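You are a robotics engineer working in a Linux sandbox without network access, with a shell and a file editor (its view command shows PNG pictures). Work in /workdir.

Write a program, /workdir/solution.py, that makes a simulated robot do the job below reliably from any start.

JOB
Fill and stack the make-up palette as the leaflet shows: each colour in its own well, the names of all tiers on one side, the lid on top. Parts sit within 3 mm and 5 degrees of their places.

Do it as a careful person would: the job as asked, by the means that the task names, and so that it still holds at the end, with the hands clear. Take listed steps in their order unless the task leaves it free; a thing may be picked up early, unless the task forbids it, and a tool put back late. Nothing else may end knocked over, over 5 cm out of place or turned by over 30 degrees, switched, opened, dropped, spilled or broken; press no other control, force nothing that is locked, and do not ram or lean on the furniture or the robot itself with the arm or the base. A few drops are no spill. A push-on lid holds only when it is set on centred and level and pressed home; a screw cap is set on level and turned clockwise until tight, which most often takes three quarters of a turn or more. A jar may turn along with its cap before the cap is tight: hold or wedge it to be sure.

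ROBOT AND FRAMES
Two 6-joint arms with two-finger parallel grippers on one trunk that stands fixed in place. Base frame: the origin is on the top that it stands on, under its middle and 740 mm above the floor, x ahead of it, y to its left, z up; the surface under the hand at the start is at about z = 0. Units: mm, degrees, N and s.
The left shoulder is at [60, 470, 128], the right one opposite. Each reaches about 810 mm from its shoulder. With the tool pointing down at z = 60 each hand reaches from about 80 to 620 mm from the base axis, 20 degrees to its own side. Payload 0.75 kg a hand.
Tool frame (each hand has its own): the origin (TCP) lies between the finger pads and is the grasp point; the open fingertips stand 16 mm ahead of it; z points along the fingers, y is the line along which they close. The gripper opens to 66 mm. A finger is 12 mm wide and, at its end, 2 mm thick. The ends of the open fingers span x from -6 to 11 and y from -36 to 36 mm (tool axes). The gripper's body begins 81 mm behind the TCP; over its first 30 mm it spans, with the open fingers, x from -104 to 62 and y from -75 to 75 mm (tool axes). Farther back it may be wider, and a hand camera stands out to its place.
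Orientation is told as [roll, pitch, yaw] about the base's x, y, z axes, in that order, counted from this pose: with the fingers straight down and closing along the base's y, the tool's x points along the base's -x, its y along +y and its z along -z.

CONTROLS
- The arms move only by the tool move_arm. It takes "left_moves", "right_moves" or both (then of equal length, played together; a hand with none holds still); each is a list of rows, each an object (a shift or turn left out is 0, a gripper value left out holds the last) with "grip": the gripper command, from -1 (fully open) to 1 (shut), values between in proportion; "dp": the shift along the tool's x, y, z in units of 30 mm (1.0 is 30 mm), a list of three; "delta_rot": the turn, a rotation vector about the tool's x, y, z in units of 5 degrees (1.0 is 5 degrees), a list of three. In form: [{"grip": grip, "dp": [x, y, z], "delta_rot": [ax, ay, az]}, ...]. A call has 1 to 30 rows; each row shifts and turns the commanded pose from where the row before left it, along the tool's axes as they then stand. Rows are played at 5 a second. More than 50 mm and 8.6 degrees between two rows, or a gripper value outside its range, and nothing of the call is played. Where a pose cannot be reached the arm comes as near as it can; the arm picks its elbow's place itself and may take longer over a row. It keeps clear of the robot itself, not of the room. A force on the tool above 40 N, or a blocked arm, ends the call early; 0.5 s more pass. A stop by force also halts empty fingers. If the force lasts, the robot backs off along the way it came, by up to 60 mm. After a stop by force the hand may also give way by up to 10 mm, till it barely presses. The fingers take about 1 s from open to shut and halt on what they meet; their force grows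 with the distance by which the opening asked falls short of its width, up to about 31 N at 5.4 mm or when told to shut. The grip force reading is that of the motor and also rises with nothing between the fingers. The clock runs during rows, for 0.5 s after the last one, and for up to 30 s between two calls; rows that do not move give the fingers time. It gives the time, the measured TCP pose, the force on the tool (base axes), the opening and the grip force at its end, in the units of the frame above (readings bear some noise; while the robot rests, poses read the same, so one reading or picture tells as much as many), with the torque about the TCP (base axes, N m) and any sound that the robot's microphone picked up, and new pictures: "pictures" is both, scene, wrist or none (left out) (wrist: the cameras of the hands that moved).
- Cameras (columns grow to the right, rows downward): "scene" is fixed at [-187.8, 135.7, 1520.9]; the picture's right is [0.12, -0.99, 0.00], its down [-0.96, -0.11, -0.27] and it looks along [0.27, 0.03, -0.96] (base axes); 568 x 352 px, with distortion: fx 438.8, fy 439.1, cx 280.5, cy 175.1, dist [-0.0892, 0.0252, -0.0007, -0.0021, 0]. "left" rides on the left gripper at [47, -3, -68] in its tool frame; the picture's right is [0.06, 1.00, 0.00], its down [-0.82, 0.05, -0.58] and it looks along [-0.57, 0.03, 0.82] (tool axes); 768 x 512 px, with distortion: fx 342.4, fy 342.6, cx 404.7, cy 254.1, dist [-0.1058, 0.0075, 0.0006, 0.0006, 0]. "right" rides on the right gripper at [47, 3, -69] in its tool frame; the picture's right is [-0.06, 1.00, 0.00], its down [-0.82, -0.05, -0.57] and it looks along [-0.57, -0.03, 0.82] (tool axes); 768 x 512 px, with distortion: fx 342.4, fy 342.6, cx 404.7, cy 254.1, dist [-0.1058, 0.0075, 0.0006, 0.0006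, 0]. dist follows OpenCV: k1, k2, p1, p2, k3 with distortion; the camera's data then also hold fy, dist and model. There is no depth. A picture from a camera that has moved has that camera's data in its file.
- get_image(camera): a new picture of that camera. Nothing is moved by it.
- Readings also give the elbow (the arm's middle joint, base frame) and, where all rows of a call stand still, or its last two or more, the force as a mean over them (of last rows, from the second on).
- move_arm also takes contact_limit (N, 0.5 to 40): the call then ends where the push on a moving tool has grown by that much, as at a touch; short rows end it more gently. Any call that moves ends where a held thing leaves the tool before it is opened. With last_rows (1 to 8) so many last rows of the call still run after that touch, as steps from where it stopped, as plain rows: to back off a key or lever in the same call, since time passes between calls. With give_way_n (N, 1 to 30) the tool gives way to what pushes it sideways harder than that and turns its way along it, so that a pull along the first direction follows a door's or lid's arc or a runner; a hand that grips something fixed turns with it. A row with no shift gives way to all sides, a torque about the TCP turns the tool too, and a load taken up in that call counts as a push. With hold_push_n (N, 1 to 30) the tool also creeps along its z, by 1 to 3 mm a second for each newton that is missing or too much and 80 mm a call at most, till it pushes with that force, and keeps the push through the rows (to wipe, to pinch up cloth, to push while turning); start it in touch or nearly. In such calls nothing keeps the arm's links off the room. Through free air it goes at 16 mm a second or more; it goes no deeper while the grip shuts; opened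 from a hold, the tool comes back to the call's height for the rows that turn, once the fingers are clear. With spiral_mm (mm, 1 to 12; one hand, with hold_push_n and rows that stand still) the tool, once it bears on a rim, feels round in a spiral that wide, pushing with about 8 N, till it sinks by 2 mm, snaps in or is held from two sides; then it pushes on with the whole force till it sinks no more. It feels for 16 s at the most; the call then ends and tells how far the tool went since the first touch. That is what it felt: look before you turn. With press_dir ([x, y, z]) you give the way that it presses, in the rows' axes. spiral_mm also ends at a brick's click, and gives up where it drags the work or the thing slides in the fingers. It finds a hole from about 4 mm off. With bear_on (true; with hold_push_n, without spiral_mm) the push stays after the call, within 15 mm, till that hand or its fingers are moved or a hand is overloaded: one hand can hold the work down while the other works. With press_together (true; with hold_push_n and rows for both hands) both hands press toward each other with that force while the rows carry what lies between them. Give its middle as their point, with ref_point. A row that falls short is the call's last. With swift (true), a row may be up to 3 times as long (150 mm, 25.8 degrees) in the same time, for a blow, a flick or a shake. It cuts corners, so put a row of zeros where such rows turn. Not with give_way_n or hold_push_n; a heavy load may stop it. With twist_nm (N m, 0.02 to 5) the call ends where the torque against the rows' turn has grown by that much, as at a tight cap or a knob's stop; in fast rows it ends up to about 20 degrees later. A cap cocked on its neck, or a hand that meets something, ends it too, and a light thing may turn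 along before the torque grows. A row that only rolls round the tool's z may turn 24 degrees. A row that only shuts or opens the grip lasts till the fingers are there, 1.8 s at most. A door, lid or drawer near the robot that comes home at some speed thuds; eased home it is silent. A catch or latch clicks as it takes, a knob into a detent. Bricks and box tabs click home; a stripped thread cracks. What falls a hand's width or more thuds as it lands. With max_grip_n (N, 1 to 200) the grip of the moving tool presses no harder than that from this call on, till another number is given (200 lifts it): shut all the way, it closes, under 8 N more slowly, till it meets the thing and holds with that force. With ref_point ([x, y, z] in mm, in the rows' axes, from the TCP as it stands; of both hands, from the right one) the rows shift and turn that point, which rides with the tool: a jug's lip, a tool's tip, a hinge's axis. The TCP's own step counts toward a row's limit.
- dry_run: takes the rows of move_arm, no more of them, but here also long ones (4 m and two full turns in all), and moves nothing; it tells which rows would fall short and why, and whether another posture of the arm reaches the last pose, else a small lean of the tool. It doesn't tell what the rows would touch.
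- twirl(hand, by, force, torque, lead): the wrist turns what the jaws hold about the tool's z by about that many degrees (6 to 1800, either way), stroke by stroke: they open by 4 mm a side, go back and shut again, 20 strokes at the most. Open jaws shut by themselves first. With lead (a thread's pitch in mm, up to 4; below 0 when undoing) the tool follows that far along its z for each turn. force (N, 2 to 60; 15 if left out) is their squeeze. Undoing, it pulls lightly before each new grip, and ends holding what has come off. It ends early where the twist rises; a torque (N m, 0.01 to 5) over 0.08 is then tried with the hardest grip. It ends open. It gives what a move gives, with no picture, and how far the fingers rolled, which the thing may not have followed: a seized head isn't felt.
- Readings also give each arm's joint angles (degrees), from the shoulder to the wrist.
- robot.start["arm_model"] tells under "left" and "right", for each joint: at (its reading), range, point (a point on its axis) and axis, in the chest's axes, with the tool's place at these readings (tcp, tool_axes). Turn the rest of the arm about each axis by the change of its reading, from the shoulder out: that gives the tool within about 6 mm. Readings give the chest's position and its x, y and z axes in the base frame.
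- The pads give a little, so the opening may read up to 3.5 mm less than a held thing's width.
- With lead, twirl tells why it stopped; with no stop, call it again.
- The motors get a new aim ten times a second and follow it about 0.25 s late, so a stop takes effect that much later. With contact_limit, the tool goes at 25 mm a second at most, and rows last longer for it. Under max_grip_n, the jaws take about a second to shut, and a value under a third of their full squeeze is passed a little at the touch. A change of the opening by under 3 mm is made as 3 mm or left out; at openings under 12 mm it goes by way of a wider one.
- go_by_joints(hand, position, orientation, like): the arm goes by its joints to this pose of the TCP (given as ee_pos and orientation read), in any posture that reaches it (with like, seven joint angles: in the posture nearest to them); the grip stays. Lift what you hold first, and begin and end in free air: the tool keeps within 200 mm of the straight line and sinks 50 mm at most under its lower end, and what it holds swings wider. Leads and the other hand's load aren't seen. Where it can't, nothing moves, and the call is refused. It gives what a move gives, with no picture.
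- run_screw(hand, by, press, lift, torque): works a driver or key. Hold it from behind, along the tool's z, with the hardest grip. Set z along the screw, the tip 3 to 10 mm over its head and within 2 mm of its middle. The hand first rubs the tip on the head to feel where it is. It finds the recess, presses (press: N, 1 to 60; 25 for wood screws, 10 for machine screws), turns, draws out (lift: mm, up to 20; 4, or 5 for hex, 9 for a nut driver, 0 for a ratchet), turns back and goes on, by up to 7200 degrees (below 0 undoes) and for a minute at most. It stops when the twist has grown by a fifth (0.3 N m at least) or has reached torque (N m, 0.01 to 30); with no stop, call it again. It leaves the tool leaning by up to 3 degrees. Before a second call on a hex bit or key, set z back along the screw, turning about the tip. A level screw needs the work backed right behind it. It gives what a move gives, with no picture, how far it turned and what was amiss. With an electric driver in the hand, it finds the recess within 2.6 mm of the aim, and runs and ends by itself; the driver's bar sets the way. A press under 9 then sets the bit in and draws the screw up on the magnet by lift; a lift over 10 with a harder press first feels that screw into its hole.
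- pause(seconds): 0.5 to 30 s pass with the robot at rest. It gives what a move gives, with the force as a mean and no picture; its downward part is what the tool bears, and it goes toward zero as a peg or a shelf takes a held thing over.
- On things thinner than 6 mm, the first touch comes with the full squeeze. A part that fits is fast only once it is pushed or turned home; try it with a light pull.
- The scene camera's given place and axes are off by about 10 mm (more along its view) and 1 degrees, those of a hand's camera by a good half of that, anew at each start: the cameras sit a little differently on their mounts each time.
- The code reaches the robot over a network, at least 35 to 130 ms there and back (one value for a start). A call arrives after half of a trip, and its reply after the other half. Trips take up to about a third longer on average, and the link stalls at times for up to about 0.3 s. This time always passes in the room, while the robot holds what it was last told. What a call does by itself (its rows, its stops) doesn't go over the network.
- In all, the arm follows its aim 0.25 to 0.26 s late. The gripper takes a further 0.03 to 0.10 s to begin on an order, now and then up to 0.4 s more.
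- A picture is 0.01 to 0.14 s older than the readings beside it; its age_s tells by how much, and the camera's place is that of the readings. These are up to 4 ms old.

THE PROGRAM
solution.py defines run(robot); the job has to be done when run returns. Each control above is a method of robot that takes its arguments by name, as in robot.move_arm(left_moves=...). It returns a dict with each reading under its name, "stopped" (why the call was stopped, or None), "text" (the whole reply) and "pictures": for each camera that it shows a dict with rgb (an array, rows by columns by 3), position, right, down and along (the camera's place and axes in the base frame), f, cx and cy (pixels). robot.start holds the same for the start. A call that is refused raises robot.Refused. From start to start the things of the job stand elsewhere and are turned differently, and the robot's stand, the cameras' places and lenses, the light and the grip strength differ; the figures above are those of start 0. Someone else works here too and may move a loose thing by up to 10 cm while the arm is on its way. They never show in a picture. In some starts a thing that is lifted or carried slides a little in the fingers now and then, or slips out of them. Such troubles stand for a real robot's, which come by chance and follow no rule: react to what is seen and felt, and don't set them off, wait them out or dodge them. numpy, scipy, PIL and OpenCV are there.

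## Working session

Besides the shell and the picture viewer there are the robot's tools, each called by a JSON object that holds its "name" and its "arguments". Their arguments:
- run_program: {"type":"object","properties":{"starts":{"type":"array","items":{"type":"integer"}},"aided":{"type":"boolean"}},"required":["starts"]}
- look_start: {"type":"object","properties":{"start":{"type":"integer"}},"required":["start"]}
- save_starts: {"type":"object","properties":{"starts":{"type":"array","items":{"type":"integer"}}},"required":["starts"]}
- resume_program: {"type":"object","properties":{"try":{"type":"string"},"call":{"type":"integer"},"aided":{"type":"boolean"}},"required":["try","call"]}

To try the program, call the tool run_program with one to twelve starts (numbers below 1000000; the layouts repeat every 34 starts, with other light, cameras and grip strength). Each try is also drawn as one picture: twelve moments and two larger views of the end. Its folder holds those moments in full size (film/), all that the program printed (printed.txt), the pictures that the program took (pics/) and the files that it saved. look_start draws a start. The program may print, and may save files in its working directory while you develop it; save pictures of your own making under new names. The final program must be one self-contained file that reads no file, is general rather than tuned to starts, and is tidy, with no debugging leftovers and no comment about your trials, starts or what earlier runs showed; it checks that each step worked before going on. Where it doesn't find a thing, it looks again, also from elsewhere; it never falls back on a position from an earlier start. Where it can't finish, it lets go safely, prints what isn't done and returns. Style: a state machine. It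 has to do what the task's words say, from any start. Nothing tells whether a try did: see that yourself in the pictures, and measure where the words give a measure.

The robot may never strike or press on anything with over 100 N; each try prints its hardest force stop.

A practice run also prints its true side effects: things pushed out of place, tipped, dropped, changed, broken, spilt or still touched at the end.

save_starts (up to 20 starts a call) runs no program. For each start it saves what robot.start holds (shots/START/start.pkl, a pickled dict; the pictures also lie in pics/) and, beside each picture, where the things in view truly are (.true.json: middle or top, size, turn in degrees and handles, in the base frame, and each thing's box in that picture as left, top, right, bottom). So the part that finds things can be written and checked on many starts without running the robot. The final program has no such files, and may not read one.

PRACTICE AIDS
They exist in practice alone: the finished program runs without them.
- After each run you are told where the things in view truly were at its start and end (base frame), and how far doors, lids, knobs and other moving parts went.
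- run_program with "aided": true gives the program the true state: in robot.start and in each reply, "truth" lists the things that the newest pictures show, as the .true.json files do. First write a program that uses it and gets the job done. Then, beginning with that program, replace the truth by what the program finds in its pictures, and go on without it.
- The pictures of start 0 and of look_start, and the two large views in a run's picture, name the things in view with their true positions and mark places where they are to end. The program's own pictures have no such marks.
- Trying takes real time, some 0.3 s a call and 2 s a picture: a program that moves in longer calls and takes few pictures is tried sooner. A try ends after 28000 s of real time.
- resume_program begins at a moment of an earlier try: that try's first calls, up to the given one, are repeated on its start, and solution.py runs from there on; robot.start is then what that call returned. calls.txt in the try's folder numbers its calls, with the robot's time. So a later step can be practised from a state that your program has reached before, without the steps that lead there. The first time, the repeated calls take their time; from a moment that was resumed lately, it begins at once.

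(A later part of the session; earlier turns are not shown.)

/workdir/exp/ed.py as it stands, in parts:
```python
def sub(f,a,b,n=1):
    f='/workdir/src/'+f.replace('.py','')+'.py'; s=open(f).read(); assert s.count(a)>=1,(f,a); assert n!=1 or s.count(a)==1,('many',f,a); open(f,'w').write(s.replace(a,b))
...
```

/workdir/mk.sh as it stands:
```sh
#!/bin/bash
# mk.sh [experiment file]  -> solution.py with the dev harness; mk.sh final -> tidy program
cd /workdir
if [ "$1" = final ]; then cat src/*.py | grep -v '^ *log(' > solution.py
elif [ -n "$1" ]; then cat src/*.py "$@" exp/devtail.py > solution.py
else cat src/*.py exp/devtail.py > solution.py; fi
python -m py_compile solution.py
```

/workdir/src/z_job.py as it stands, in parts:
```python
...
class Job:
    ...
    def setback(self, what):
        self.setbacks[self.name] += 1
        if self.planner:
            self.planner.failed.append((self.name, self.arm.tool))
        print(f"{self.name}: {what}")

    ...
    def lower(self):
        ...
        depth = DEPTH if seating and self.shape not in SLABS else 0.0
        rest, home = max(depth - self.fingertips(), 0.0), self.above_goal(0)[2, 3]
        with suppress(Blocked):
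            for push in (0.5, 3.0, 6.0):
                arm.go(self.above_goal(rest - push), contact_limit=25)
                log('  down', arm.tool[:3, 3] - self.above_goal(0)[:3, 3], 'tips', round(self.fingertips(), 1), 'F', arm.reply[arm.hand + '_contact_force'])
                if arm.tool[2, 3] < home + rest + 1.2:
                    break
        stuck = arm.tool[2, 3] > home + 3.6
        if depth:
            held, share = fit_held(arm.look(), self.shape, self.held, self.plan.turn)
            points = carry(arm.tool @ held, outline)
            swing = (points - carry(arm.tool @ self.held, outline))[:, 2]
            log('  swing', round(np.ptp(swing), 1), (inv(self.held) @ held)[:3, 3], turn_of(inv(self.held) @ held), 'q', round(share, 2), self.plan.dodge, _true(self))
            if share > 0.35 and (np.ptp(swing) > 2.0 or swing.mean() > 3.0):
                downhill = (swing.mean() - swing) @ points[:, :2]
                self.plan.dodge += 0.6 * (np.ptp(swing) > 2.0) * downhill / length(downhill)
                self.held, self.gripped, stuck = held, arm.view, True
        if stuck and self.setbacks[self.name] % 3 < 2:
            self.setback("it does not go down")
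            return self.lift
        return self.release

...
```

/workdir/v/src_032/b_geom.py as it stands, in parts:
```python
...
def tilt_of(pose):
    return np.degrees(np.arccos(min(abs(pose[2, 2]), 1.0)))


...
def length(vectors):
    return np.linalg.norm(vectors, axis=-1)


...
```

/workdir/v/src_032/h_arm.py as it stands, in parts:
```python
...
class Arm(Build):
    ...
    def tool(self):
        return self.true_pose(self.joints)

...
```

```bash
cd /workdir && cat src/a_head.py src/b_geom.py src/c_parts.py src/h_arm.py
```

```text
"""Fill and stack the make-up palette with two arms and their wrist cameras.

Lengths are in mm and angles in degrees. A pose is a 4x4 matrix. A part's own frame has its
origin in the middle of its underside, z up and x along its length; a tier's name is on its -y side.
"""
import itertools
import re
from collections import Counter
from contextlib import suppress
from copy import copy
from dataclasses import dataclass
from functools import lru_cache

import cv2
import numpy as np
from scipy.spatial.transform import Rotation


# ---------------------------------------------------------------------------------------- geometry

def rot(axis, angle):
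    """The pose that turns by angle about axis 0, 1 or 2."""
    c, s = np.cos(np.radians(angle)), np.sin(np.radians(angle))
    i, j = (axis + 1) % 3, (axis + 2) % 3
    pose = np.eye(4)
    pose[i, i], pose[i, j], pose[j, i], pose[j, j] = c, -s, s, c
    return pose


def shift(x=0.0, y=0.0, z=0.0):
    pose = np.eye(4)
    pose[:3, 3] = x, y, z
    return pose


def level(x, y, z, yaw):
    return shift(x, y, z) @ rot(2, yaw)


def nudge(change):
    """The pose of a shift (three numbers) and a rotation vector (three numbers)."""
    pose = shift(*change[:3])
    pose[:3, :3] = cv2.Rodrigues(np.radians(np.asarray(change[3:], float)))[0]
    return pose


def inv(pose):
    return np.linalg.inv(pose)


def carry(pose, points):
    return np.asarray(points, float) @ pose[:3, :3].T + pose[:3, 3]


def turn_of(pose):
    return Rotation.from_matrix(pose[:3, :3]).as_rotvec(degrees=True)


def yaw_of(pose):
    return np.degrees(np.arctan2(pose[1, 0], pose[0, 0]))


def tilt_of(pose):
    return np.degrees(np.arccos(min(abs(pose[2, 2]), 1.0)))


def wrap(angle, period=360.0):
    return (angle + period / 2) % period - period / 2


def length(vectors):
    return np.linalg.norm(vectors, axis=-1)


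def apart(pose, other):
    """The level distance between two poses."""
    return length(pose[:2, 3] - other[:2, 3])


def solve(residuals, x, spread, rounds=6, width=1.0):
    """Robust least squares; spread tells how far each unknown may be expected to lie from zero."""
    x, spread = np.array(x, float), np.asarray(spread, float)
    for _ in range(rounds):
        r = residuals(x)
        slopes = np.array([(residuals(x + d) - r) / 1e-3 for d in np.eye(len(x)) * 1e-3])
        weighted = slopes / (1 + (r / width) ** 2)
        step = np.linalg.solve(weighted @ slopes.T + np.diag(spread ** -2), weighted @ r + x / spread ** 2)
        x -= step
        if np.abs(step).max() < 0.005:
            break
    return x


# -------------------------------------------------------------------------------------- kinematics

SIDE = {"left": 1, "right": -1}
UPPER_ARM, FOREARM, HAND = (60.0, 0.0, 300.0), 300.0, 199.7
TIP = 16.0                                      # the fingertips stand this far ahead of the TCP
FULL_OPENING = 66.0
POINTING_DOWN = np.diag([-1.0, 1.0, -1.0, 1.0])


def shoulder(hand):
    return np.array([60.0, 470.0 * SIDE[hand], 128.1])


def forward(hand, joints):
    """The tool's pose for the joints: heading, shoulder, elbow, roll, pitch and spin."""
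    return (shift(*shoulder(hand)) @ rot(2, joints[0]) @ rot(1, joints[1]) @ shift(*UPPER_ARM)
            @ rot(1, joints[2]) @ shift(z=FOREARM)
            @ rot(2, joints[3]) @ rot(1, joints[4]) @ rot(2, joints[5]) @ shift(z=HAND))


def inverse(hand, tool):
    """The joints for a tool pose; a pose out of reach gives an elbow that is all but stretched."""
    wrist = tool[:3, 3] - HAND * tool[:3, 2] - shoulder(hand)
    upper = length(UPPER_ARM)
    reach = min(length(wrist), upper + FOREARM - 0.5)
    crank = np.arctan2(UPPER_ARM[0], UPPER_ARM[2])
    bend = np.arccos(np.clip((reach ** 2 - upper ** 2 - FOREARM ** 2) / (2 * upper * FOREARM), -1, 1))
    lift = np.arccos(np.clip((reach ** 2 + upper ** 2 - FOREARM ** 2) / (2 * upper * reach), -1, 1))
    arm = np.degrees([np.arctan2(wrist[1], wrist[0]),
                      np.arctan2(length(wrist[:2]), wrist[2]) - lift - crank, bend + crank])
    rest = (rot(2, arm[0]) @ rot(1, arm[1] + arm[2])).T @ tool
    return np.r_[arm, np.degrees([np.arctan2(rest[1, 2], rest[0, 2]), np.arccos(np.clip(rest[2, 2], -1, 1)),
                                  np.arctan2(rest[2, 1], -rest[2, 0])])]


def tool_pose(position, yaw, pitch=0.0, roll=0.0):
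    """A tool pointing down, then leaning by pitch about its closing line and by roll across it."""
    return level(*position, yaw) @ rot(1, pitch) @ rot(0, roll) @ POINTING_DOWN


def read_tool(reply, hand):
    pose = shift(*reply[hand + "_ee_pos"])
    pose[:3, :3] = Rotation.from_euler("xyz", reply[hand + "_orientation"], degrees=True).as_matrix()
    return pose @ POINTING_DOWN


def read_camera(picture):
    pose = shift(*picture["position"])
    axes = np.transpose([picture["right"], picture["down"], picture["along"]])
    pose[:3, :3] = Rotation.from_matrix(axes).as_matrix()
    return pose


# ------------------------------------------------------------------------------------------- parts

@lru_cache(maxsize=None)
def ring(a, b, radius, z, centre=0.0, step=4.0):
    """Points round a rounded rectangle of half sizes a and b, with their outward normals."""
    points, normals = [], []
    for k in range(4):
        along, out = (b, a) if k % 2 == 0 else (a, b)
        quarter = rot(2, 90 * k)
        for t in np.linspace(-1, 1, 2 * int(np.ceil((along - radius) / step)) + 1)[1::2]:
            points.append(carry(quarter, [out, t * (along - radius), z]))
            normals.append(quarter[:3, 0])
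        for t in np.linspace(0, 90, 2 * int(1.6 * radius / step) + 1)[1::2]:
            normals.append((quarter @ rot(2, t))[:3, 0])
            points.append(carry(quarter, [out - radius, along - radius, z]) + radius * normals[-1])
    return np.array(points) + [centre, 0, 0], np.array(normals)


@dataclass(frozen=True)
class Shape:
    size: tuple                 # length, width, height
    face: tuple                 # length and width of the coloured top face
    step: int                   # the turn from one way of gripping it to the next
    symmetry: int               # the turn after which it is right in its place again
    force: float                # how hard it is gripped, in N
    wells: tuple = ()           # middles of its wells along x
    well: tuple = ()            # half length, half width and corner radius of a well's mouth

    def outline(self, margin=0.0, z=0.0):
        a, b = np.array(self.size[:2]) / 2 + margin
        return ring(a, b, b if self is ROUND else max(margin, 1.0), z)[0]

    def border(self, step):
        """Points round a pan's coloured face, with their outward normals."""
        a, b = np.array(self.face) / 2
        return ring(a, b, b if self is ROUND else 1.0, self.size[2], step=step)


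ROUND = Shape((27.0, 27.0, 11.0), (24.8, 24.8), 15, 15, 12.0)
BLUSH = Shape((48.0, 30.0, 11.0), (46.0, 28.0), 90, 180, 12.0)
APPLICATOR = Shape((80.0, 11.7, 10.0), (45.6, 11.2), 180, 180, 12.0)
BASE = Shape((200.0, 54.0, 21.0), (194.0, 48.0), 180, 180, 20.0, (-60.0, 0.0, 60.0), (24.5, 15.5, 1.5))
EYES = Shape((200.0, 54.0, 21.0), (194.0, 48.0), 180, 360, 20.0, (-73.0, -36.5, 0.0, 36.5, 73.0), (14.0, 14.0, 14.0))
TOOLS = Shape((200.0, 54.0, 21.0), (194.0, 48.0), 180, 360, 20.0, (-47.0, 47.0), (40.6, 6.6, 1.5))
LID = Shape((200.0, 54.0, 17.0), (200.0, 54.0), 180, 180, 20.0)
PANS, SLABS = (ROUND, BLUSH), (BASE, EYES, TOOLS, LID)
SHOULDER = 16.0                                 # height of a tier's ledge and of its wells' floors
DEPTH = 5.0                                     # depth of a well
CHAMFER = 0.8
GRIP_HEIGHT = 8.3                               # how far above its underside a part is gripped
RAISED = 3.0                                    # a part higher than this lies on another

# The parts in the leaflet's order; a tier's wells are filled from the left, facing its name.
# Colours are logarithms relative to the table: brightness, red over green, green over blue.
# The glossy parts range from one colour in the shade to another in glare.
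PALETTE = {
    "base": (BASE, ((-1.5, -0.16, -0.37), (-0.4, -0.17, -0.35))),
    "pink blush": (BLUSH, (0.14, 0.25, -0.44)),
    "beige blush": (BLUSH, (0.13, 0.01, -0.10)),
    "orange blush": (BLUSH, (-0.17, 0.46, 0.00)),
    "pink tier": (EYES, ((-0.2, 0.13, -0.26), (0.3, -0.02, -0.27))),
    "cream pan": (ROUND, (0.35, -0.15, -0.18)),
    "yellow pan": (ROUND, (-0.13, 0.01, 0.81)),
    "orange pan": (ROUND, (-0.28, 0.42, 0.44)),
    "red pan": (ROUND, (-0.61, 0.98, -0.42)),
    "brown pan": (ROUND, (-0.68, 0.17, -0.09)),
    "teal tier": (EYES, ((-0.25, -0.49, -0.29), (0.2, -0.41, -0.29))),
    "silver pan": (ROUND, ((0.05, -0.17, -0.33), (0.7, -0.17, -0.33))),
    "green pan": (ROUND, (-0.35, -0.78, 0.26)),
    "blue pan": (ROUND, (-0.26, -0.66, -0.89)),
    "purple pan": (ROUND, (-0.21, 0.35, -1.04)),
    "black pan": (ROUND, (-0.93, -0.16, -0.34)),
    "white tier": (TOOLS, ((0.2, -0.14, -0.24), (0.5, -0.2, -0.29))),
    "first applicator": (APPLICATOR, ((-1.15, -0.14, -0.33), (-0.25, -0.11, -0.28))),
    "second applicator": (APPLICATOR, ((-1.15, -0.14, -0.33), (-0.25, -0.11, -0.28))),
    "lid": (LID, ((-0.4, 0.28, -0.85), (0.13, 0.0, -0.53))),
}
SPONGE = (0.07, 0.26, -0.41)                    # the colour of an applicator's tips


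def shape_of(name):
    return PALETTE[name][0]


def place_of(name):
    """The tier that a part goes on, and the part's pose on it."""
    before = list(PALETTE)[:list(PALETTE).index(name)]
    tier = [other for other in before if shape_of(other) in SLABS][-1]
    along = 0.0 if shape_of(name) in SLABS else shape_of(tier).wells[len(before) - before.index(tier) - 1]
    return tier, shift(along, 0, SHOULDER)

# -------------------------------------------------------------------------------------------- arms

JOINT_RANGE = np.array([(-165, 165), (-95, 68), (17, 168), (-120, 120), (14, 123), (-168, 168)], float)


class Blocked(Exception):
    """A move ended early."""


def in_range(joints):
    """The least distance of any joint from the end of its range."""
    return min((joints - JOINT_RANGE[:, 0]).min(), (JOINT_RANGE[:, 1] - joints).min())


def lead(joints, pull):
    """By how much the commands have to lead the soft joints; pull is 1 to move one forward, -1 backward."""
    reach = carry(rot(1, joints[1]) @ shift(*UPPER_ARM) @ rot(1, joints[2]), [0, 0, FOREARM])[0]
    sag = np.array([0.0, 0.22 - 0.00335 * reach, -0.3, 0.0, -0.04, 0.0])
    return sag + pull * np.array([0.18, 0.22 + 0.00205 * reach, 0.48, 0.2, 0.29, 0.22])


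def berths(hand):
    """The arm's foot and the pole, each with the distance at which a tier can be turned beside it."""
    return (shoulder(hand)[:2], 225.0), (np.zeros(2), 175.0)


def between(hand, start, end):
    """Tool poses from start to end. The wrist goes straight, but round the arm's foot and the pole."""
    def heading(points):
        return np.degrees(np.arctan2(*(points - shoulder(hand)[:2]).T[::-1]))

    def describe(pose):
        yaw, pitch, roll = Rotation.from_matrix((pose @ POINTING_DOWN)[:3, :3]).as_euler("ZYX", degrees=True)
        wrist = carry(pose, [0, 0, -HAND])[:2]
        return np.r_[wrist, pose[2, 3], wrap(yaw - heading(wrist)), pitch, roll]

    dense = np.linspace(describe(start), describe(end), 201)
    yaws, pitches = np.radians([dense[:, 3] + heading(dense[:, :2]), dense[:, 4]])
    to_tool = -HAND * np.transpose(np.sin(pitches) * [np.cos(yaws), np.sin(yaws)])
    for offset in (0, to_tool):
        for centre, radius in berths(hand):
            out = dense[:, :2] + offset - centre
            least = np.linspace(*np.minimum(length(out[[0, -1]]), radius), len(out))
            dense[:, :2] += out * np.maximum(least / length(out) - 1, 0)[:, None]
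    dense[:, 3] += np.unwrap(heading(dense[:, :2]), period=360)
    change = np.diff(dense, axis=0)
    effort = np.r_[0, np.cumsum(np.maximum(length(change[:, :3]) / 40, length(change[:, 3:]) / 7.5) + 1e-9)]
    marks = np.linspace(0, effort[-1], int(np.ceil(effort[-1])) + 1)[1:]
    poses = [tool_pose(row[:3], *row[3:]) for row in np.transpose([np.interp(marks, effort, c) for c in dense.T])]
    return [shift(*HAND * pose[:2, 2]) @ pose for pose in poses]


def row_for(change):
    return {"dp": (change[:3, 3] / 30).tolist(), "delta_rot": (turn_of(change) / 5).tolist()}


class Arm(Build):
    """One arm. Its methods take true tool poses; aim is the pose last commanded, as the robot reads it."""

    EASE = (0.55, 0.25, 0.1, 0.03, 0.0)         # what is left of a move's last step after each of its rows

    def __init__(self, robot, hand):
        super().__init__(hand, robot.start)
        self.robot, self.reply = robot, robot.start
        self.aim, self.view = read_tool(self.reply, hand), None
        self.cleared = {}
        self.trim = np.zeros((2, 6))            # the sag and the friction that the joints have lately had beyond the usual

    @property
    def joints(self):
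        return inverse(self.hand, read_tool(self.reply, self.hand))

    @property
    def tool(self):
        return self.true_pose(self.joints)

    @property
    def opening(self):
        return self.reply[self.hand + "_width"]

    def _command(self, joints, pull=0.0):
        return joints + lead(joints, pull) + self.trim[0] + pull * self.trim[1]

    def anchor(self):
        """Makes the commanded pose known again by commanding the arm to stay where it is."""
        aim = forward(self.hand, self._command(self.joints))
        angles = Rotation.from_matrix((aim @ POINTING_DOWN)[:3, :3]).as_euler("xyz", degrees=True)
        with suppress(self.robot.Refused):
            self.reply = self.robot.go_by_joints(hand=self.hand, position=aim[:3, 3].tolist(), orientation=angles.tolist(),
                                                 like=self.reply[self.hand + "_joint angles"])
            self.aim = aim

    def _play(self, rows, picture=False, **options):
        for first in range(0, len(rows), 30):
            last = first + 30 >= len(rows)
            self.reply = self.robot.move_arm(**{self.hand + "_moves": rows[first:first + 30]}, **options,
                                             pictures="wrist" if picture and last else "none")
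            if self.reply["stopped"]:
                self.aim = read_tool(self.reply, self.hand)
                raise Blocked(self.reply["stopped"])
            if "out of reach" in self.reply["text"]:
                self.aim = forward(self.hand, self._command(self.joints))
                self.anchor()
                raise Blocked("the arm fell short")
        if picture:
            self.view = View(self, self.reply)
        return self.view

    def _rows_to(self, command):
        """Rows that take the commanded pose to these joints."""
        start = inverse(self.hand, self.aim)
        change = inv(self.aim) @ forward(self.hand, command)
        count = int(max(length(change[:3, 3]) / 48, length(turn_of(change)) / 8.3)) + 1
        rows = []
        for joints in np.linspace(start, command, count + 1)[1:]:
            change, self.aim = inv(self.aim) @ forward(self.hand, joints), forward(self.hand, joints)
            rows.append(row_for(change))
        return rows

    def clears(self, tool):
        """Whether the robot lets the hand take this pose, which it may not near the arm's own foot."""
        out = tool[:2, 3] - shoulder(self.hand)[:2]
        if length(out) > 245:
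            return True
        joints = self.joints_for(shift(*-4 * out / length(out)) @ tool)
        key = tuple(joints.round())
        if key not in self.cleared:
            poses = [forward(self.hand, step) for step in np.linspace(inverse(self.hand, self.aim), joints, 7)]
            rows = [row_for(inv(before) @ after) for before, after in zip(poses, poses[1:])]
            short = re.search(r"fall short: row ([\d, ]+)", self.robot.dry_run(**{self.hand + "_moves": rows})["text"])
            self.cleared[key] = not short or str(len(rows)) not in short[1]
        return self.cleared[key]

    def go(self, *poses, picture=False, opening=None, **options):
        """Moves through the poses, leading each joint by its friction, and eases to rest. Gives the latest View."""
        path = [self.joints] + [self.joints_for(pose) for start, end in zip((self.tool, *poses), poses)
                                for pose in between(self.hand, start, end)]
        path[-1:] = [path[-1] + rest * (path[-2] - path[-1]) for rest in self.EASE]
        rows, pull = [], np.zeros(6)
        for before, joints in zip(path, path[1:]):
            pull = np.clip(pull + 8 * (joints - before), -1, 1)
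            rows += self._rows_to(self._command(joints, pull))
        if opening is not None:
            rows[0]["grip"] = 1 - 2 * opening / FULL_OPENING
        view = self._play(rows + [{}] * 2, picture, **options)
        if not options:
            miss = np.clip(path[-1] - self.joints, -0.6, 0.6) * (np.abs(pull) == 1)
            self.trim += 0.16 * np.array([miss, miss * pull])
        return view

    def grip(self, opening, force=200, picture=False):
        """Takes the strain off the joints, so that the hand stays put, and moves the fingers."""
        rows = self._rows_to(self._command(self.joints)) + [{"grip": 1 - 2 * opening / FULL_OPENING}, {}]
        return self._play(rows, picture, max_grip_n=force)

    def look(self):
        return self._play([{}], True)

    def rise(self, *heights, **options):
        """Goes straight up, through these heights above where it is."""
        return self.go(*(shift(z=height) @ self.tool for height in heights), **options)
```

```bash
cd /workdir && cat src/i_table.py src/j_plan.py
```

```text
# --------------------------------------------------------------------------------------- the table

def upright(pose, z=None):
    """A part's pose with its tilt taken out, and at the height z if that is given."""
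    x, y, middle = carry(pose, [0, 0, GRIP_HEIGHT])
    return level(x, y, middle - GRIP_HEIGHT if z is None else z, yaw_of(pose))


class Table:
    """Where the parts were last seen, which of them are in the palette, and what else stands in the way."""

    LEAN = 0.5                                  # the leaflet leans back by this much of its height

    def __init__(self, views):
        self.poses, self.seated = {}, ["base"]
        chart = Map(views, 0.0)
        covered = np.uint8((chart.votes(View.is_wood) < 0.3) & (chart.points[..., 0] > 440))
        fixed = cv2.morphologyEx(covered, cv2.MORPH_OPEN, np.ones((31, 31)))
        self.corner = chart.low
        self.open_space = cv2.distanceTransform(1 - fixed, cv2.DIST_L2, 5) * Map.CELL
        ahead = chart.points[(fixed > 0) & (np.abs(chart.points[..., 1]) < 400), 0]
        self.front = ahead.min(initial=chart.points[..., 0].max())
        self.note_pans(views)
        for name in PALETTE:
            if name not in self.poses:
                self.find(views, name)

    @property
    def slabs(self):
        """The slabs that the palette has so far, from the bottom up."""
        return [name for name in self.seated if shape_of(name) in SLABS]

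    @property
    def height(self):
        return max(map(self.top_of, self.poses), default=BASE.size[2])

    def top_of(self, name):
        return self.poses[name][2, 3] + shape_of(name).size[2]

    def ground(self, point, names):
        """The height of the highest of these parts at a point's place, or of the table."""
        return max((self.top_of(name) for name in names if self.from_part(point * [1, 1, 0], name) < 0), default=0.0)

    def seat(self, name):
        tier, place = place_of(name)
        return self.poses[tier] @ place

    def at_turn_of(self, name):
        """The table as it will be when all parts before this one are in the palette."""
        table = copy(self)
        table.poses = dict(self.poses)
        for part in list(PALETTE)[1:list(PALETTE).index(name)]:
            table.poses[part] = table.seat(part)
        return table

    def from_fixtures(self, points):
        """How far points are from the leaflet and the other things at the back, and from the robot's pole and feet."""
        cells = (points[..., :2] - self.LEAN * points[..., 2:] * [1, 0] - self.corner) / Map.CELL
        last = np.array(self.open_space.shape[::-1]) - 1
        posts = [((0, 0), 54, 40)] + [(shoulder(hand)[:2], 105, 78) for hand in SIDE]
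        gaps = [length(points[..., :2] - centre) - np.maximum(foot - 0.3 * points[..., 2], shaft) for centre, foot, shaft in posts]
        return np.min([sample(self.open_space, np.clip(cells, 0, last)), *gaps], 0)

    def may_hold(self, pose):
        """Whether a part could lie here: off the fixtures and within an arm's reach."""
        reach = min(length(pose[:2, 3] - shoulder(hand)[:2]) for hand in SIDE)
        return self.from_fixtures(pose[:3, 3]) > 0 and reach < 730 and pose[0, 3] < self.front + 120

    def from_part(self, points, name):
        shape, local = shape_of(name), carry(inv(self.poses[name]), points)
        radius = shape.size[1] / 2 if shape is ROUND else 0.0
        out = np.abs(local[..., :2]) - np.array(shape.size[:2]) / 2 + radius
        aside = length(np.maximum(out, 0)) + np.minimum(out.max(-1), 0) - radius
        return np.maximum(aside, local[..., 2] - shape.size[2])

    def clearance(self, points, ignore=()):
        parts = [self.from_part(points, name) for name in self.poses if name not in ignore]
        return np.min([self.from_fixtures(points), *parts], 0)

    def note(self, name, pose):
        """Notes a part's pose, turned as nearly as before as its looks allow."""
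        if name in self.poses:
            turn = yaw_of(self.poses[name]) - yaw_of(pose)
            pose = pose @ rot(2, turn if shape_of(name) is ROUND else 180 * np.round(turn / 180))
        self.put(name, pose)

    def put(self, name, pose):
        """Notes a part's pose; with the palette's highest slab goes all that is in the palette."""
        self.poses[name] = pose
        if name in self.seated:
            for count, slab in enumerate(self.slabs[::-1]):
                self.poses[slab] = shift(z=-count * SHOULDER) @ pose
            for part in self.seated:
                if shape_of(part) not in SLABS:
                    self.poses[part] = self.seat(part)

    def _contents(self, name):
        """The shapes and places of the parts in a tier."""
        return [(shape_of(part), place_of(part)[1]) for part in self.seated[1:] if place_of(part)[0] == name]

    def blindness(self, view, name, screens):
        """The cost of a picture for showing few near edges that tell a tier's place, along its length and across it."""
        pose = self.poses[name]
        points, outward = edges_in_sight(view, shape_of(name), pose, self._contents(name), screens)
        nearness = (120 / length(carry(pose, points) - view.camera[:3, 3])) ** 2
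        return (40 / (1 + nearness @ (np.abs(outward[:, :2]) > 0.7))).sum() + 20 * (len(points) < 40)

    def fit(self, views, name, pose, reach, rise=0.7, tilt=0.01, screens=()):
        """Fits a part's edges to pictures, near a pose whose height and tilt are in doubt by so much.

        Gives the pose and how well it is borne out: over a half where the part is there."""
        shape, spread = shape_of(name), np.array([reach, reach, rise, tilt, tilt, reach])
        if shape in PANS:
            return fit_face(views, shape, pose, reach, spread)
        return fit_edges(views, shape, pose, reach, spread, self._contents(name), screens)

    def has_colour(self, views, name, pose):
        """Whether the pictures show a part's own colour at this pose, as far as they show the place."""
        shape, colour = PALETTE[name]
        points = shape.outline(-4.0 if shape is APPLICATOR else -7.0, shape.size[2])
        points = carry(pose, points[np.abs(points[:, 0]) < shape.face[0] / 2])
        verdicts = []
        for view in views:
            rgb = view.colours(points)
            if len(rgb) > 5 and shape in PANS:
                verdicts.append(name in Pan(view, shape, pose, gaps_of(view, np.median(rgb, 0))).names())
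            elif len(rgb) > 5:
                verdicts.append(np.median(view.gap(rgb, colour)) < 1.8)
        return any(verdicts) or not verdicts

    def ends_there(self, view, name, pose, screens):
        """Whether a slab ends as the pose has it: no slice of its top shows the table, none beyond it the slab's colour."""
        shape, colour = PALETTE[name]
        contents = [(part, pose @ place) for part, place in self._contents(name)]
        everything = [(shape_of(other), place) for other, place in {**self.poses, name: pose}.items()]
        for slices, heights, hidden, wrong in ((np.arange(-93, 94, 6), shape.size[2], contents, -1),
                                               ((-107, 107), (0, shape.size[2]), everything, 1)):
            points = np.stack(np.meshgrid(slices, np.linspace(-20, 20, 14), heights, indexing="ij"), -1)
            pixels = view.project(carry(pose, points))
            rgb, shown = sample(view.rgb, pixels), view.shows(pixels, [*screens, *hidden])
            votes = 1 * (view.gap(rgb, colour) < 1.3) - view.is_wood(rgb)
            if np.any((shown & (votes == wrong)).sum((1, 2)) > 0.6 * shown.sum((1, 2)) + 2):
                return False
        return True

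    def pan_in_hand(self, view, name, pose):
        """Which pan this is, judged in the hand's own shadow, where there is no glare."""
        shape, shaded = shape_of(name), copy(view)
        shaded.wood = view.wood - 0.4
        gaps = gaps_of(shaded, np.median(view.colours(carry(pose, shape.outline(-7.0, shape.size[2]))), 0))
        loose = [other for other in PALETTE if shape_of(other) is shape and other not in self.seated]
        return min(loose, key=lambda other: gaps[other] - 0.15 * (other == name))

    def sight(self, views, name, screens=()):
        """Measures a part anew; tells whether the pictures show it near where it was."""
        pose = self.poses[name]
        if name in self.seated:
            pose, share = self.fit(views, name, upright(pose, SHOULDER * self.slabs.index(name)), 5.0, screens=screens)
        elif pose[2, 3] < RAISED:
            pose, share = self.fit(views, name, upright(pose, 0.0), 5.0, screens=screens)
        else:
            pose, share = self.fit(views, name, pose, 5.0, 4.0, 10.0, screens)
        there = (share > 0.5 and (name in self.seated or self.has_colour(views, name, pose))
                 and (shape_of(name) not in SLABS or self.ends_there(views[-1], name, pose, screens)))
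        log('  sight', name, pose[:3, 3], round(yaw_of(pose), 1), 'moved', (inv(self.poses[name]) @ pose)[:3, 3], 'tilt', round(tilt_of(pose), 1), 'q', round(share, 2), there)
        if there:
            self.note(name, pose)
        return there

    def note_pans(self, views, but=None):
        """Notes the loose pans that the pictures show beyond doubt, each where most of them show it."""
        seen = {}
        for view in views:
            for pan in pans_in(view):
                if len(pan.names()) == 1 and pan.among_wood() and self.may_hold(pan.at(0)):
                    seen.setdefault(pan.names()[0], []).insert(0, pan.at(0))
        for name, poses in seen.items():
            pose = min(poses, key=lambda pose: sum(min(apart(pose, other), 8) for other in poses))
            if name not in self.seated and name != but and apart(pose, self.poses.get(name, pose)) < 130:
                self.note(name, pose)

    def find(self, views, name):
        """Looks for a part anywhere in the pictures; tells whether it is there."""
        for pose in self._pans(views, name) if shape_of(name) in PANS else self._long_parts(views, name):
            if self.may_hold(pose):
                self.note(name, pose)
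                log('  found', name, pose[:3, 3], round(yaw_of(pose), 1))
                return True
        return False

    def _pans(self, views, name):
        covered = self.seated[:self.seated.index(self.slabs[-1])]
        others = [other for other in self.poses if other != name and other not in covered]
        for view in views[::-1]:
            for pan in pans_in(view, self.height):
                if name in pan.names():
                    rests = [pan.at(z) for z in {0.0, *map(self.top_of, others)}]
                    rests = [pose for pose in rests if self.ground(pose[:3, 3], others) == pose[2, 3]]
                    pose = min(rests, key=lambda pose: apart(pose, pan.pose), default=pan.pose)
                    rivals = [other for other in others if pan.gaps[other] < pan.gaps[name] + 0.35]
                    sight_line = np.linspace(pose[:3, 3], pan.pose[:3, 3], 5) * [1, 1, 0]
                    if all(self.from_part(sight_line, other).min() > -2 for other in rivals):
                        yield pose

    def _long_parts(self, views, name):
        shape, stack = shape_of(name), SHOULDER * (len(self.slabs) - 1)
        twins = [pose for other, pose in self.poses.items() if other != name and PALETTE[other] == PALETTE[name]]
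        for z in [stack] if name in self.seated else [0.0, stack + SHOULDER + 3, 6.0]:
            for score, x, y, yaw in Map(views, z + (6 if shape is APPLICATOR else 19)).places(name, 3):
                pose = level(x, y, z, yaw)
                if score > 0.3 and all(apart(pose, twin) > 10 for twin in twins):
                    marks = carry(pose, np.outer(np.linspace(-0.4, 0.4, 5), [shape.size[0], 0, 0]))
                    near = sorted(views, key=lambda view: length(view.camera[:3, 3] - pose[:3, 3]) / (len(view.colours(marks)) + 0.1))
                    loose = z > 0 and name not in self.seated
                    pose, share = self.fit(near[:2], name, pose, 5.0, *((6.0, 5.0) if loose else ()))
                    if share > 0.5 and self.has_colour(near[:2], name, pose):
                        yield pose

# ---------------------------------------------------------------------------------------- planning

PAD = np.array([3.5, 0.0, 13.0])                # the spot between the fingertips that grips (tool frame)
PITCHES = (0, -10, 10, -20, 20, -28, 28, -35, 35)
ROLLS = (0, -10, 10, -18, 18)                   # only an applicator is slim enough to be gripped with a roll
HOVER = 50.0
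RELAY_COST = 6.0
TOUCHING = 12.0

# Points of the gripper's +y half when it is shut: x, y, z, whether they open with it, and the room they want.
GRIPPER = np.array([(x, y, z, opens, room) for xs, ys, z, opens, room in [
    ((-1.3, 3.7, 8.7), (0, 2), 16, 1, 4), ((-5, 11), (5,), 6, 1, 4), ((-10, 14), (12,), -8, 1, 5),
    ((-19, 19), (22,), -32, 1, 8), ((-20, 30), (30, 50), -41, 1, 8), ((40, 62), (0, 20), -58, 0, 10),
    ((-104, -50, 0, 62), (0, 40, 75), -81, 0, 20), ((-104, 62), (0, 75), -125, 0, 20),
    ((-45, 45), (0, 45), -200, 0, 20)] for x in xs for y in ys], float)


def grasp_at(turn, pitch, roll):
    """The tool's pose in the frame of a part that it grips."""
    return tool_pose((0, 0, GRIP_HEIGHT + max(abs(pitch) / 30, abs(roll) / 20)), turn, pitch, roll) @ shift(*-PAD)


def width_across(name, turn):
    shape = shape_of(name)
    return shape.size[0] if shape is BLUSH and turn % 180 else shape.size[1]


def strain(arm, tool):
    """The cost of a tool pose to the arm; it is infinite beyond the joints' ranges."""
    joints = arm.joints_for(tool)
    room, stretch = in_range(joints), max(48 - joints[2], 0)
    return max(14 - room, 0) ** 2 / 20 + (stretch / 12) ** 2 if room > 0 else np.inf


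def crowding(table, tools, openings, ignore=()):
    """The cost of tool poses for coming near other things; it is TOUCHING where they touch."""
    half = GRIPPER[:, :3] + np.multiply.outer(np.array(openings) / 2, GRIPPER[:, 3:4] * [0, 1, 0])
    points = np.array([carry(tool, np.vstack([own, own * [1, -1, 1]])) for tool, own in zip(tools, half)])
    room = (table.clearance(points, ignore) / np.tile(GRIPPER[:, 4], 2)).min(1)
    return TOUCHING * np.maximum(1 - room, 0) ** 2


@dataclass
class Plan:
    """How a part is moved: the arm, its grasp, and the part's turn on its seat or on a free spot."""
    cost: float
    arm: Arm
    turn: int
    lean: tuple
    end_turn: int
    spot: np.ndarray = None
    dodge: tuple = (0.0, 0.0)                   # a shift of the aim, away from a rim that has caught the part

    @property
    def grasp(self):
        return grasp_at(self.turn, *self.lean)


class Planner:
    def __init__(self, arms, table):
        self.arms, self.table = arms, table
        self.failed = []                        # the parts and tool poses of all setbacks

    def bad_luck(self, name, tool):
        """The cost of a tool pose for being like one that has failed with this part."""
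        return sum(5 * (part == name and apart(tool, other) < 15 and length(turn_of(inv(tool) @ other)) < 25)
                   for part, other in self.failed)

    def holds(self, name, pose, rolls=ROLLS):
        """For each way of holding a part (arm, lean, turn), the least cost of doing so at a pose, and the turn."""
        shape = shape_of(name)
        leans = itertools.product(PITCHES, rolls if shape is APPLICATOR else (0,))
        ways = list(itertools.product(leans, range(0, 360, shape.step)))
        tools = [pose @ grasp_at(turn, *lean) for lean, turn in ways]
        openings = [min(width_across(name, turn) + 14, FULL_OPENING) for _, turn in ways]
        ignore = [other for other in self.table.poses if other == name or self.table.top_of(other) < pose[2, 3] + DEPTH + 1]
        options = []
        for (lean, turn), tool, cost in zip(ways, tools, crowding(self.table, tools, openings, ignore)):
            awkward = (lean[0] / 13) ** 2 + (lean[1] / 8) ** 2 + (width_across(name, turn) > shape.size[1])
            cost += awkward + self.bad_luck(name, tool) if cost < TOUCHING else np.inf
            for arm in self.arms:
                options.append((cost + max(strain(arm, tool), strain(arm, shift(z=HOVER) @ tool)), arm, lean, turn, tool))
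        best = {}
        for cost, arm, lean, turn, tool in sorted(options, key=lambda option: option[0]):
            hold = arm, lean, turn % shape.symmetry
            if cost < best.setdefault(hold, (np.inf, turn))[0] and arm.clears(tool):
                best[hold] = cost, turn
        return best

    @staticmethod
    def join(start, end, spot=None):
        """The best plan for the holds at two places."""
        hold = min(end, key=lambda hold: start[hold][0] + end[hold][0])
        return Plan(start[hold][0] + end[hold][0], hold[0], start[hold][1], hold[1], end[hold][1] - start[hold][1], spot)

    def free_spots(self, name, count):
        """Poses on the bare table that both arms reach, the handiest first."""
        shape = shape_of(name)
        spots = [level(x, y, 0, yaw) for x in range(120, 440, 20) for y in range(-140, 141, 20)
                 for yaw in range(0, 180, 180 if shape is ROUND else 30)]
        outlines = np.array([carry(spot, shape.outline(z=1.0)[::2]) for spot in spots])
        room = self.table.clearance(outlines, [name]).min(1)
        reach = np.max([length(outlines[..., :2] - shoulder(hand)[:2]).max(1) for hand in SIDE], 0)
        chosen = []
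        for k in np.argsort(reach + 4 * np.maximum(40 - room, 0)):
            if room[k] > 16 and all(apart(spots[k], other) > 50 or abs(yaw_of(spots[k]) - yaw_of(other)) > 40 for other in chosen):
                chosen.append(spots[k])
                if len(chosen) == count:
                    break
        return chosen

    def to_seat(self, name):
        """The plan that takes a part to its seat, or first to a free spot where it can be gripped anew."""
        start = self.holds(name, upright(self.table.poses[name]))
        end = self.holds(name, self.table.seat(name), rolls=(0,))
        plans = [self.join(start, end)]
        if plans[0].cost > RELAY_COST:
            for spot in self.free_spots(name, 6):
                between_them = self.holds(name, spot)
                plans.append(self.join(start, between_them, spot))
                plans[-1].cost += self.join(between_them, end).cost + RELAY_COST
        return min(plans, key=lambda plan: plan.cost)

    def to_safety(self, name):
        """The plan that takes a part to a free spot before the growing palette hems it in; None if there is no need."""
        def cost_at_its_turn(pose):
            return min(later.holds(name, pose).values())[0]

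        later, pose = Planner(self.arms, self.table.at_turn_of(name)), upright(self.table.poses[name])
        cost = cost_at_its_turn(pose)
        if cost < RELAY_COST:
            return None
        start, plans = self.holds(name, pose), []
        for spot in self.free_spots(name, 10):
            plans.append(self.join(start, self.holds(name, spot), spot))
            plans[-1].cost += cost_at_its_turn(spot) + RELAY_COST / 2
        return min((plan for plan in plans if plan.cost < cost), key=lambda plan: plan.cost, default=None)

    def vantage(self, name, point, distance, yaws, pitches):
        """The best arm and tool pose to show a point between the open fingers, in a list that is empty if there is none."""
        ways = list(itertools.product(yaws, pitches))
        tools = [tool_pose(point, yaw, pitch) @ shift(0.5 * distance, 0, -0.87 * distance - TIP) for yaw, pitch in ways]
        costs = crowding(self.table, [shift(z=-15) @ tool for tool in tools], [FULL_OPENING] * len(tools))
        found = [(cost + strain(arm, tool) + k / 100, arm, tool) for k, (tool, cost) in enumerate(zip(tools, costs)) for arm in self.arms]
        found = sorted((entry for entry in found if entry[0] < TOUCHING), key=lambda entry: entry[0] + self.bad_luck(name, entry[2]))
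        return list(itertools.islice(((arm, tool) for _, arm, tool in found if arm.clears(tool)), 1))
```

```bash
cd /workdir && cat exp/ed.py && python3 - <<'E'
import sys; sys.path.insert(0,'exp')
from ed import *
sub('z_job','''        stuck = arm.tool[2, 3] > home + 3.6
''','''        stuck, barred = arm.tool[2, 3] > home + 3.6, seating and arm.tool[2, 3] > home + 6.5
''')
sub('z_job','''        if stuck and self.setbacks[self.name] % 3 < 2:
            self.setback("it does not go down")
            return self.lift
''','''        if barred or stuck and self.setbacks[self.name] % 3 < 2:
            self.setback("it does not go down")
            regrip = seating and (self.setbacks[self.name] % 3 == 0 or tilt_of(self.plan.grasp @ self.held) > 12)
            return self.put_back if regrip else self.lift
''')
sub('z_job','''                self.plan.dodge += 0.6 * (np.ptp(swing) > 2.0) * downhill / length(downhill)
''','''                self.plan.dodge += 0.6 * (np.ptp(swing) > 2.0) * downhill / (length(downhill) + 1e-9)
''')
E
./mk.sh && cp -r src v/src_033 && cat exp/sumry.py exp/devtail.py
```

```text
def sub(f,a,b,n=1):
    f='/workdir/src/'+f.replace('.py','')+'.py'; s=open(f).read(); assert s.count(a)>=1,(f,a); assert n!=1 or s.count(a)==1,('many',f,a); open(f,'w').write(s.replace(a,b))
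def block(f,a,b,new):
    f='/workdir/src/'+f.replace('.py','')+'.py'; s=open(f).read(); i=s.index(a); j=s.index(b,i+1) if b else len(s); open(f,'w').write(s[:i]+new+s[j:])
import sys,glob,re,numpy as np
np.set_printoptions(precision=2,suppress=True,linewidth=200)
vec=lambda s:np.array(s.split(),float)
G=[];H=[];A=[];D=[];C=[];N=[]
for d in sorted(sum((glob.glob(f'/workdir/runs/{p}*') for p in sys.argv[1:]),[])):
    T=open(d+'/out.txt').read().splitlines(); st='';ev=[];n=0
    for l in T:
        m=re.match(r'([A-Z_]+) (.*) \[call (\d+)\]',l)
        if m:
            st=m; 
            if m[1]=='LOWER': n=0
            continue
        if l.startswith('  at grasp'): A.append(vec(re.search(r'\[(.*?)\]',l)[1]))
        elif l.startswith('  at '): n+=1
        elif l.startswith('  gripped'): G.append(vec(re.search(r'\[(.*?)\]',l)[1]))
        elif l.startswith('  down'): D.append(vec(re.search(r'\[(.*?)\]',l)[1])); N.append(n)
        elif l.startswith('  held'):
            s=float(re.search(r'slid (\S+)',l)[1]); H.append(s)
            if s>2: ev.append(f'   ~{st[2]}@{st[3]} '+l.strip()[:90])
        elif l.startswith('  STOPPED') and 'LOWER' in st[1]: ev.append(f'   ~{st[2]}@{st[3]} '+l.strip()[:70])
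        elif l.startswith('  check'):
            m=re.search(r'TRUE \[(.*?)\] yaw (\S+) tilt (\S+)',l)
            if m and (abs(vec(m[1])).max()>1.9 or float(m[3])>0): ev.append(f'   !{st[2]}@{st[3]} '+l.strip()[:110])
        elif not l.startswith(' '): ev.append(f'   {st[1]}@{st[3]} '+l[:110])
    print(d.split('/')[-1],'calls',st[3],'relays',sum('spot [' in l for l in T)); print('\n'.join(ev))
for n,x in (('at grasp',A),('gripped',G),('down',D)):
    x=np.array(x); print(n,len(x),'xy',np.percentile(np.hypot(x[:,0],x[:,1]),[50,90,100]),'z',np.percentile(x[:,2],[0,10,50,90,100]))
print('stages',np.bincount(N),'slid',np.percentile(H,[50,90,97]))

# ===== development harness =====
import pickle as _pickle, sys as _sys, time as _time, traceback as _tb
class _Rec:
    def __init__(s,robot):
        s._r=robot; s.start=robot.start; s.Refused=robot.Refused; s.f=open('log.pk','wb'); s.n=0; s.put('start',{},robot.start)
    def put(s,name,k,r):
        d=dict(r); s.last=r
        if d.get('pictures'): d['pictures']={c:dict(p,rgb=cv2.imencode('.png',p['rgb'])[1]) for c,p in d['pictures'].items()}
        _pickle.dump((name,k,d),s.f); s.f.flush()
    def __getattr__(s,name):
        def call(**k):
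            try: r=getattr(s._r,name)(**k)
            except s.Refused as e: s.put(name,k,{'refused':str(e)}); s.n+=1; print('  REFUSED',name,e); raise
            s.n+=1; s.put(name,k,r)
            if r.get('stopped'): print('  STOPPED',s.n,r['stopped'])
            return r
        return call
def _tname(n): return n.replace(' eyeshadow','').replace('palette base','base').replace('palette ','').replace('blush pan','blush')
def _truth(r): return {_tname(t['name']):t for t in r.get('truth',[])}
def log(*a): print(*a)
def _true(job):
    T=[(_tname(t['name']),t) for t in REC.last.get('truth',[])]; n=job.name
    if not T: return ''
    tier=place_of(n)[0]; tp=lambda t: level(*t['centre'][:2],t['foot_top_z'][0],t['yaw'])
    own=[t for k,t in T if k==n or ('applicator' in k and 'applicator' in n) or ('lid' in k and n=='lid')]; under=[t for k,t in T if k==tier]
    if not own or not under: return 'TRUE?'
    d,t=min(((inv(tp(under[0])@place_of(n)[1])@tp(t),t) for t in own),key=lambda e:length(e[0][:3,3])); return f'TRUE {d[:3,3].round(1)} yaw {yaw_of(d):.0f} tilt {t["tilt"]}'
_run=run
def run(robot):
    np.set_printoptions(precision=2,suppress=True,linewidth=200)
    old=_sys.stdout; _sys.stdout=open('out.txt','w',buffering=1); t0=_time.time(); rec=_Rec(robot); globals()['REC']=rec
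    try: _run(rec)
    except Exception: _tb.print_exc(file=_sys.stdout); print(_tb.format_exc()[-600:],file=old)
    _sys.stdout=old; print('calls',rec.n,'real',round(_time.time()-t0)); print(open('out.txt').read()[-200:])
```

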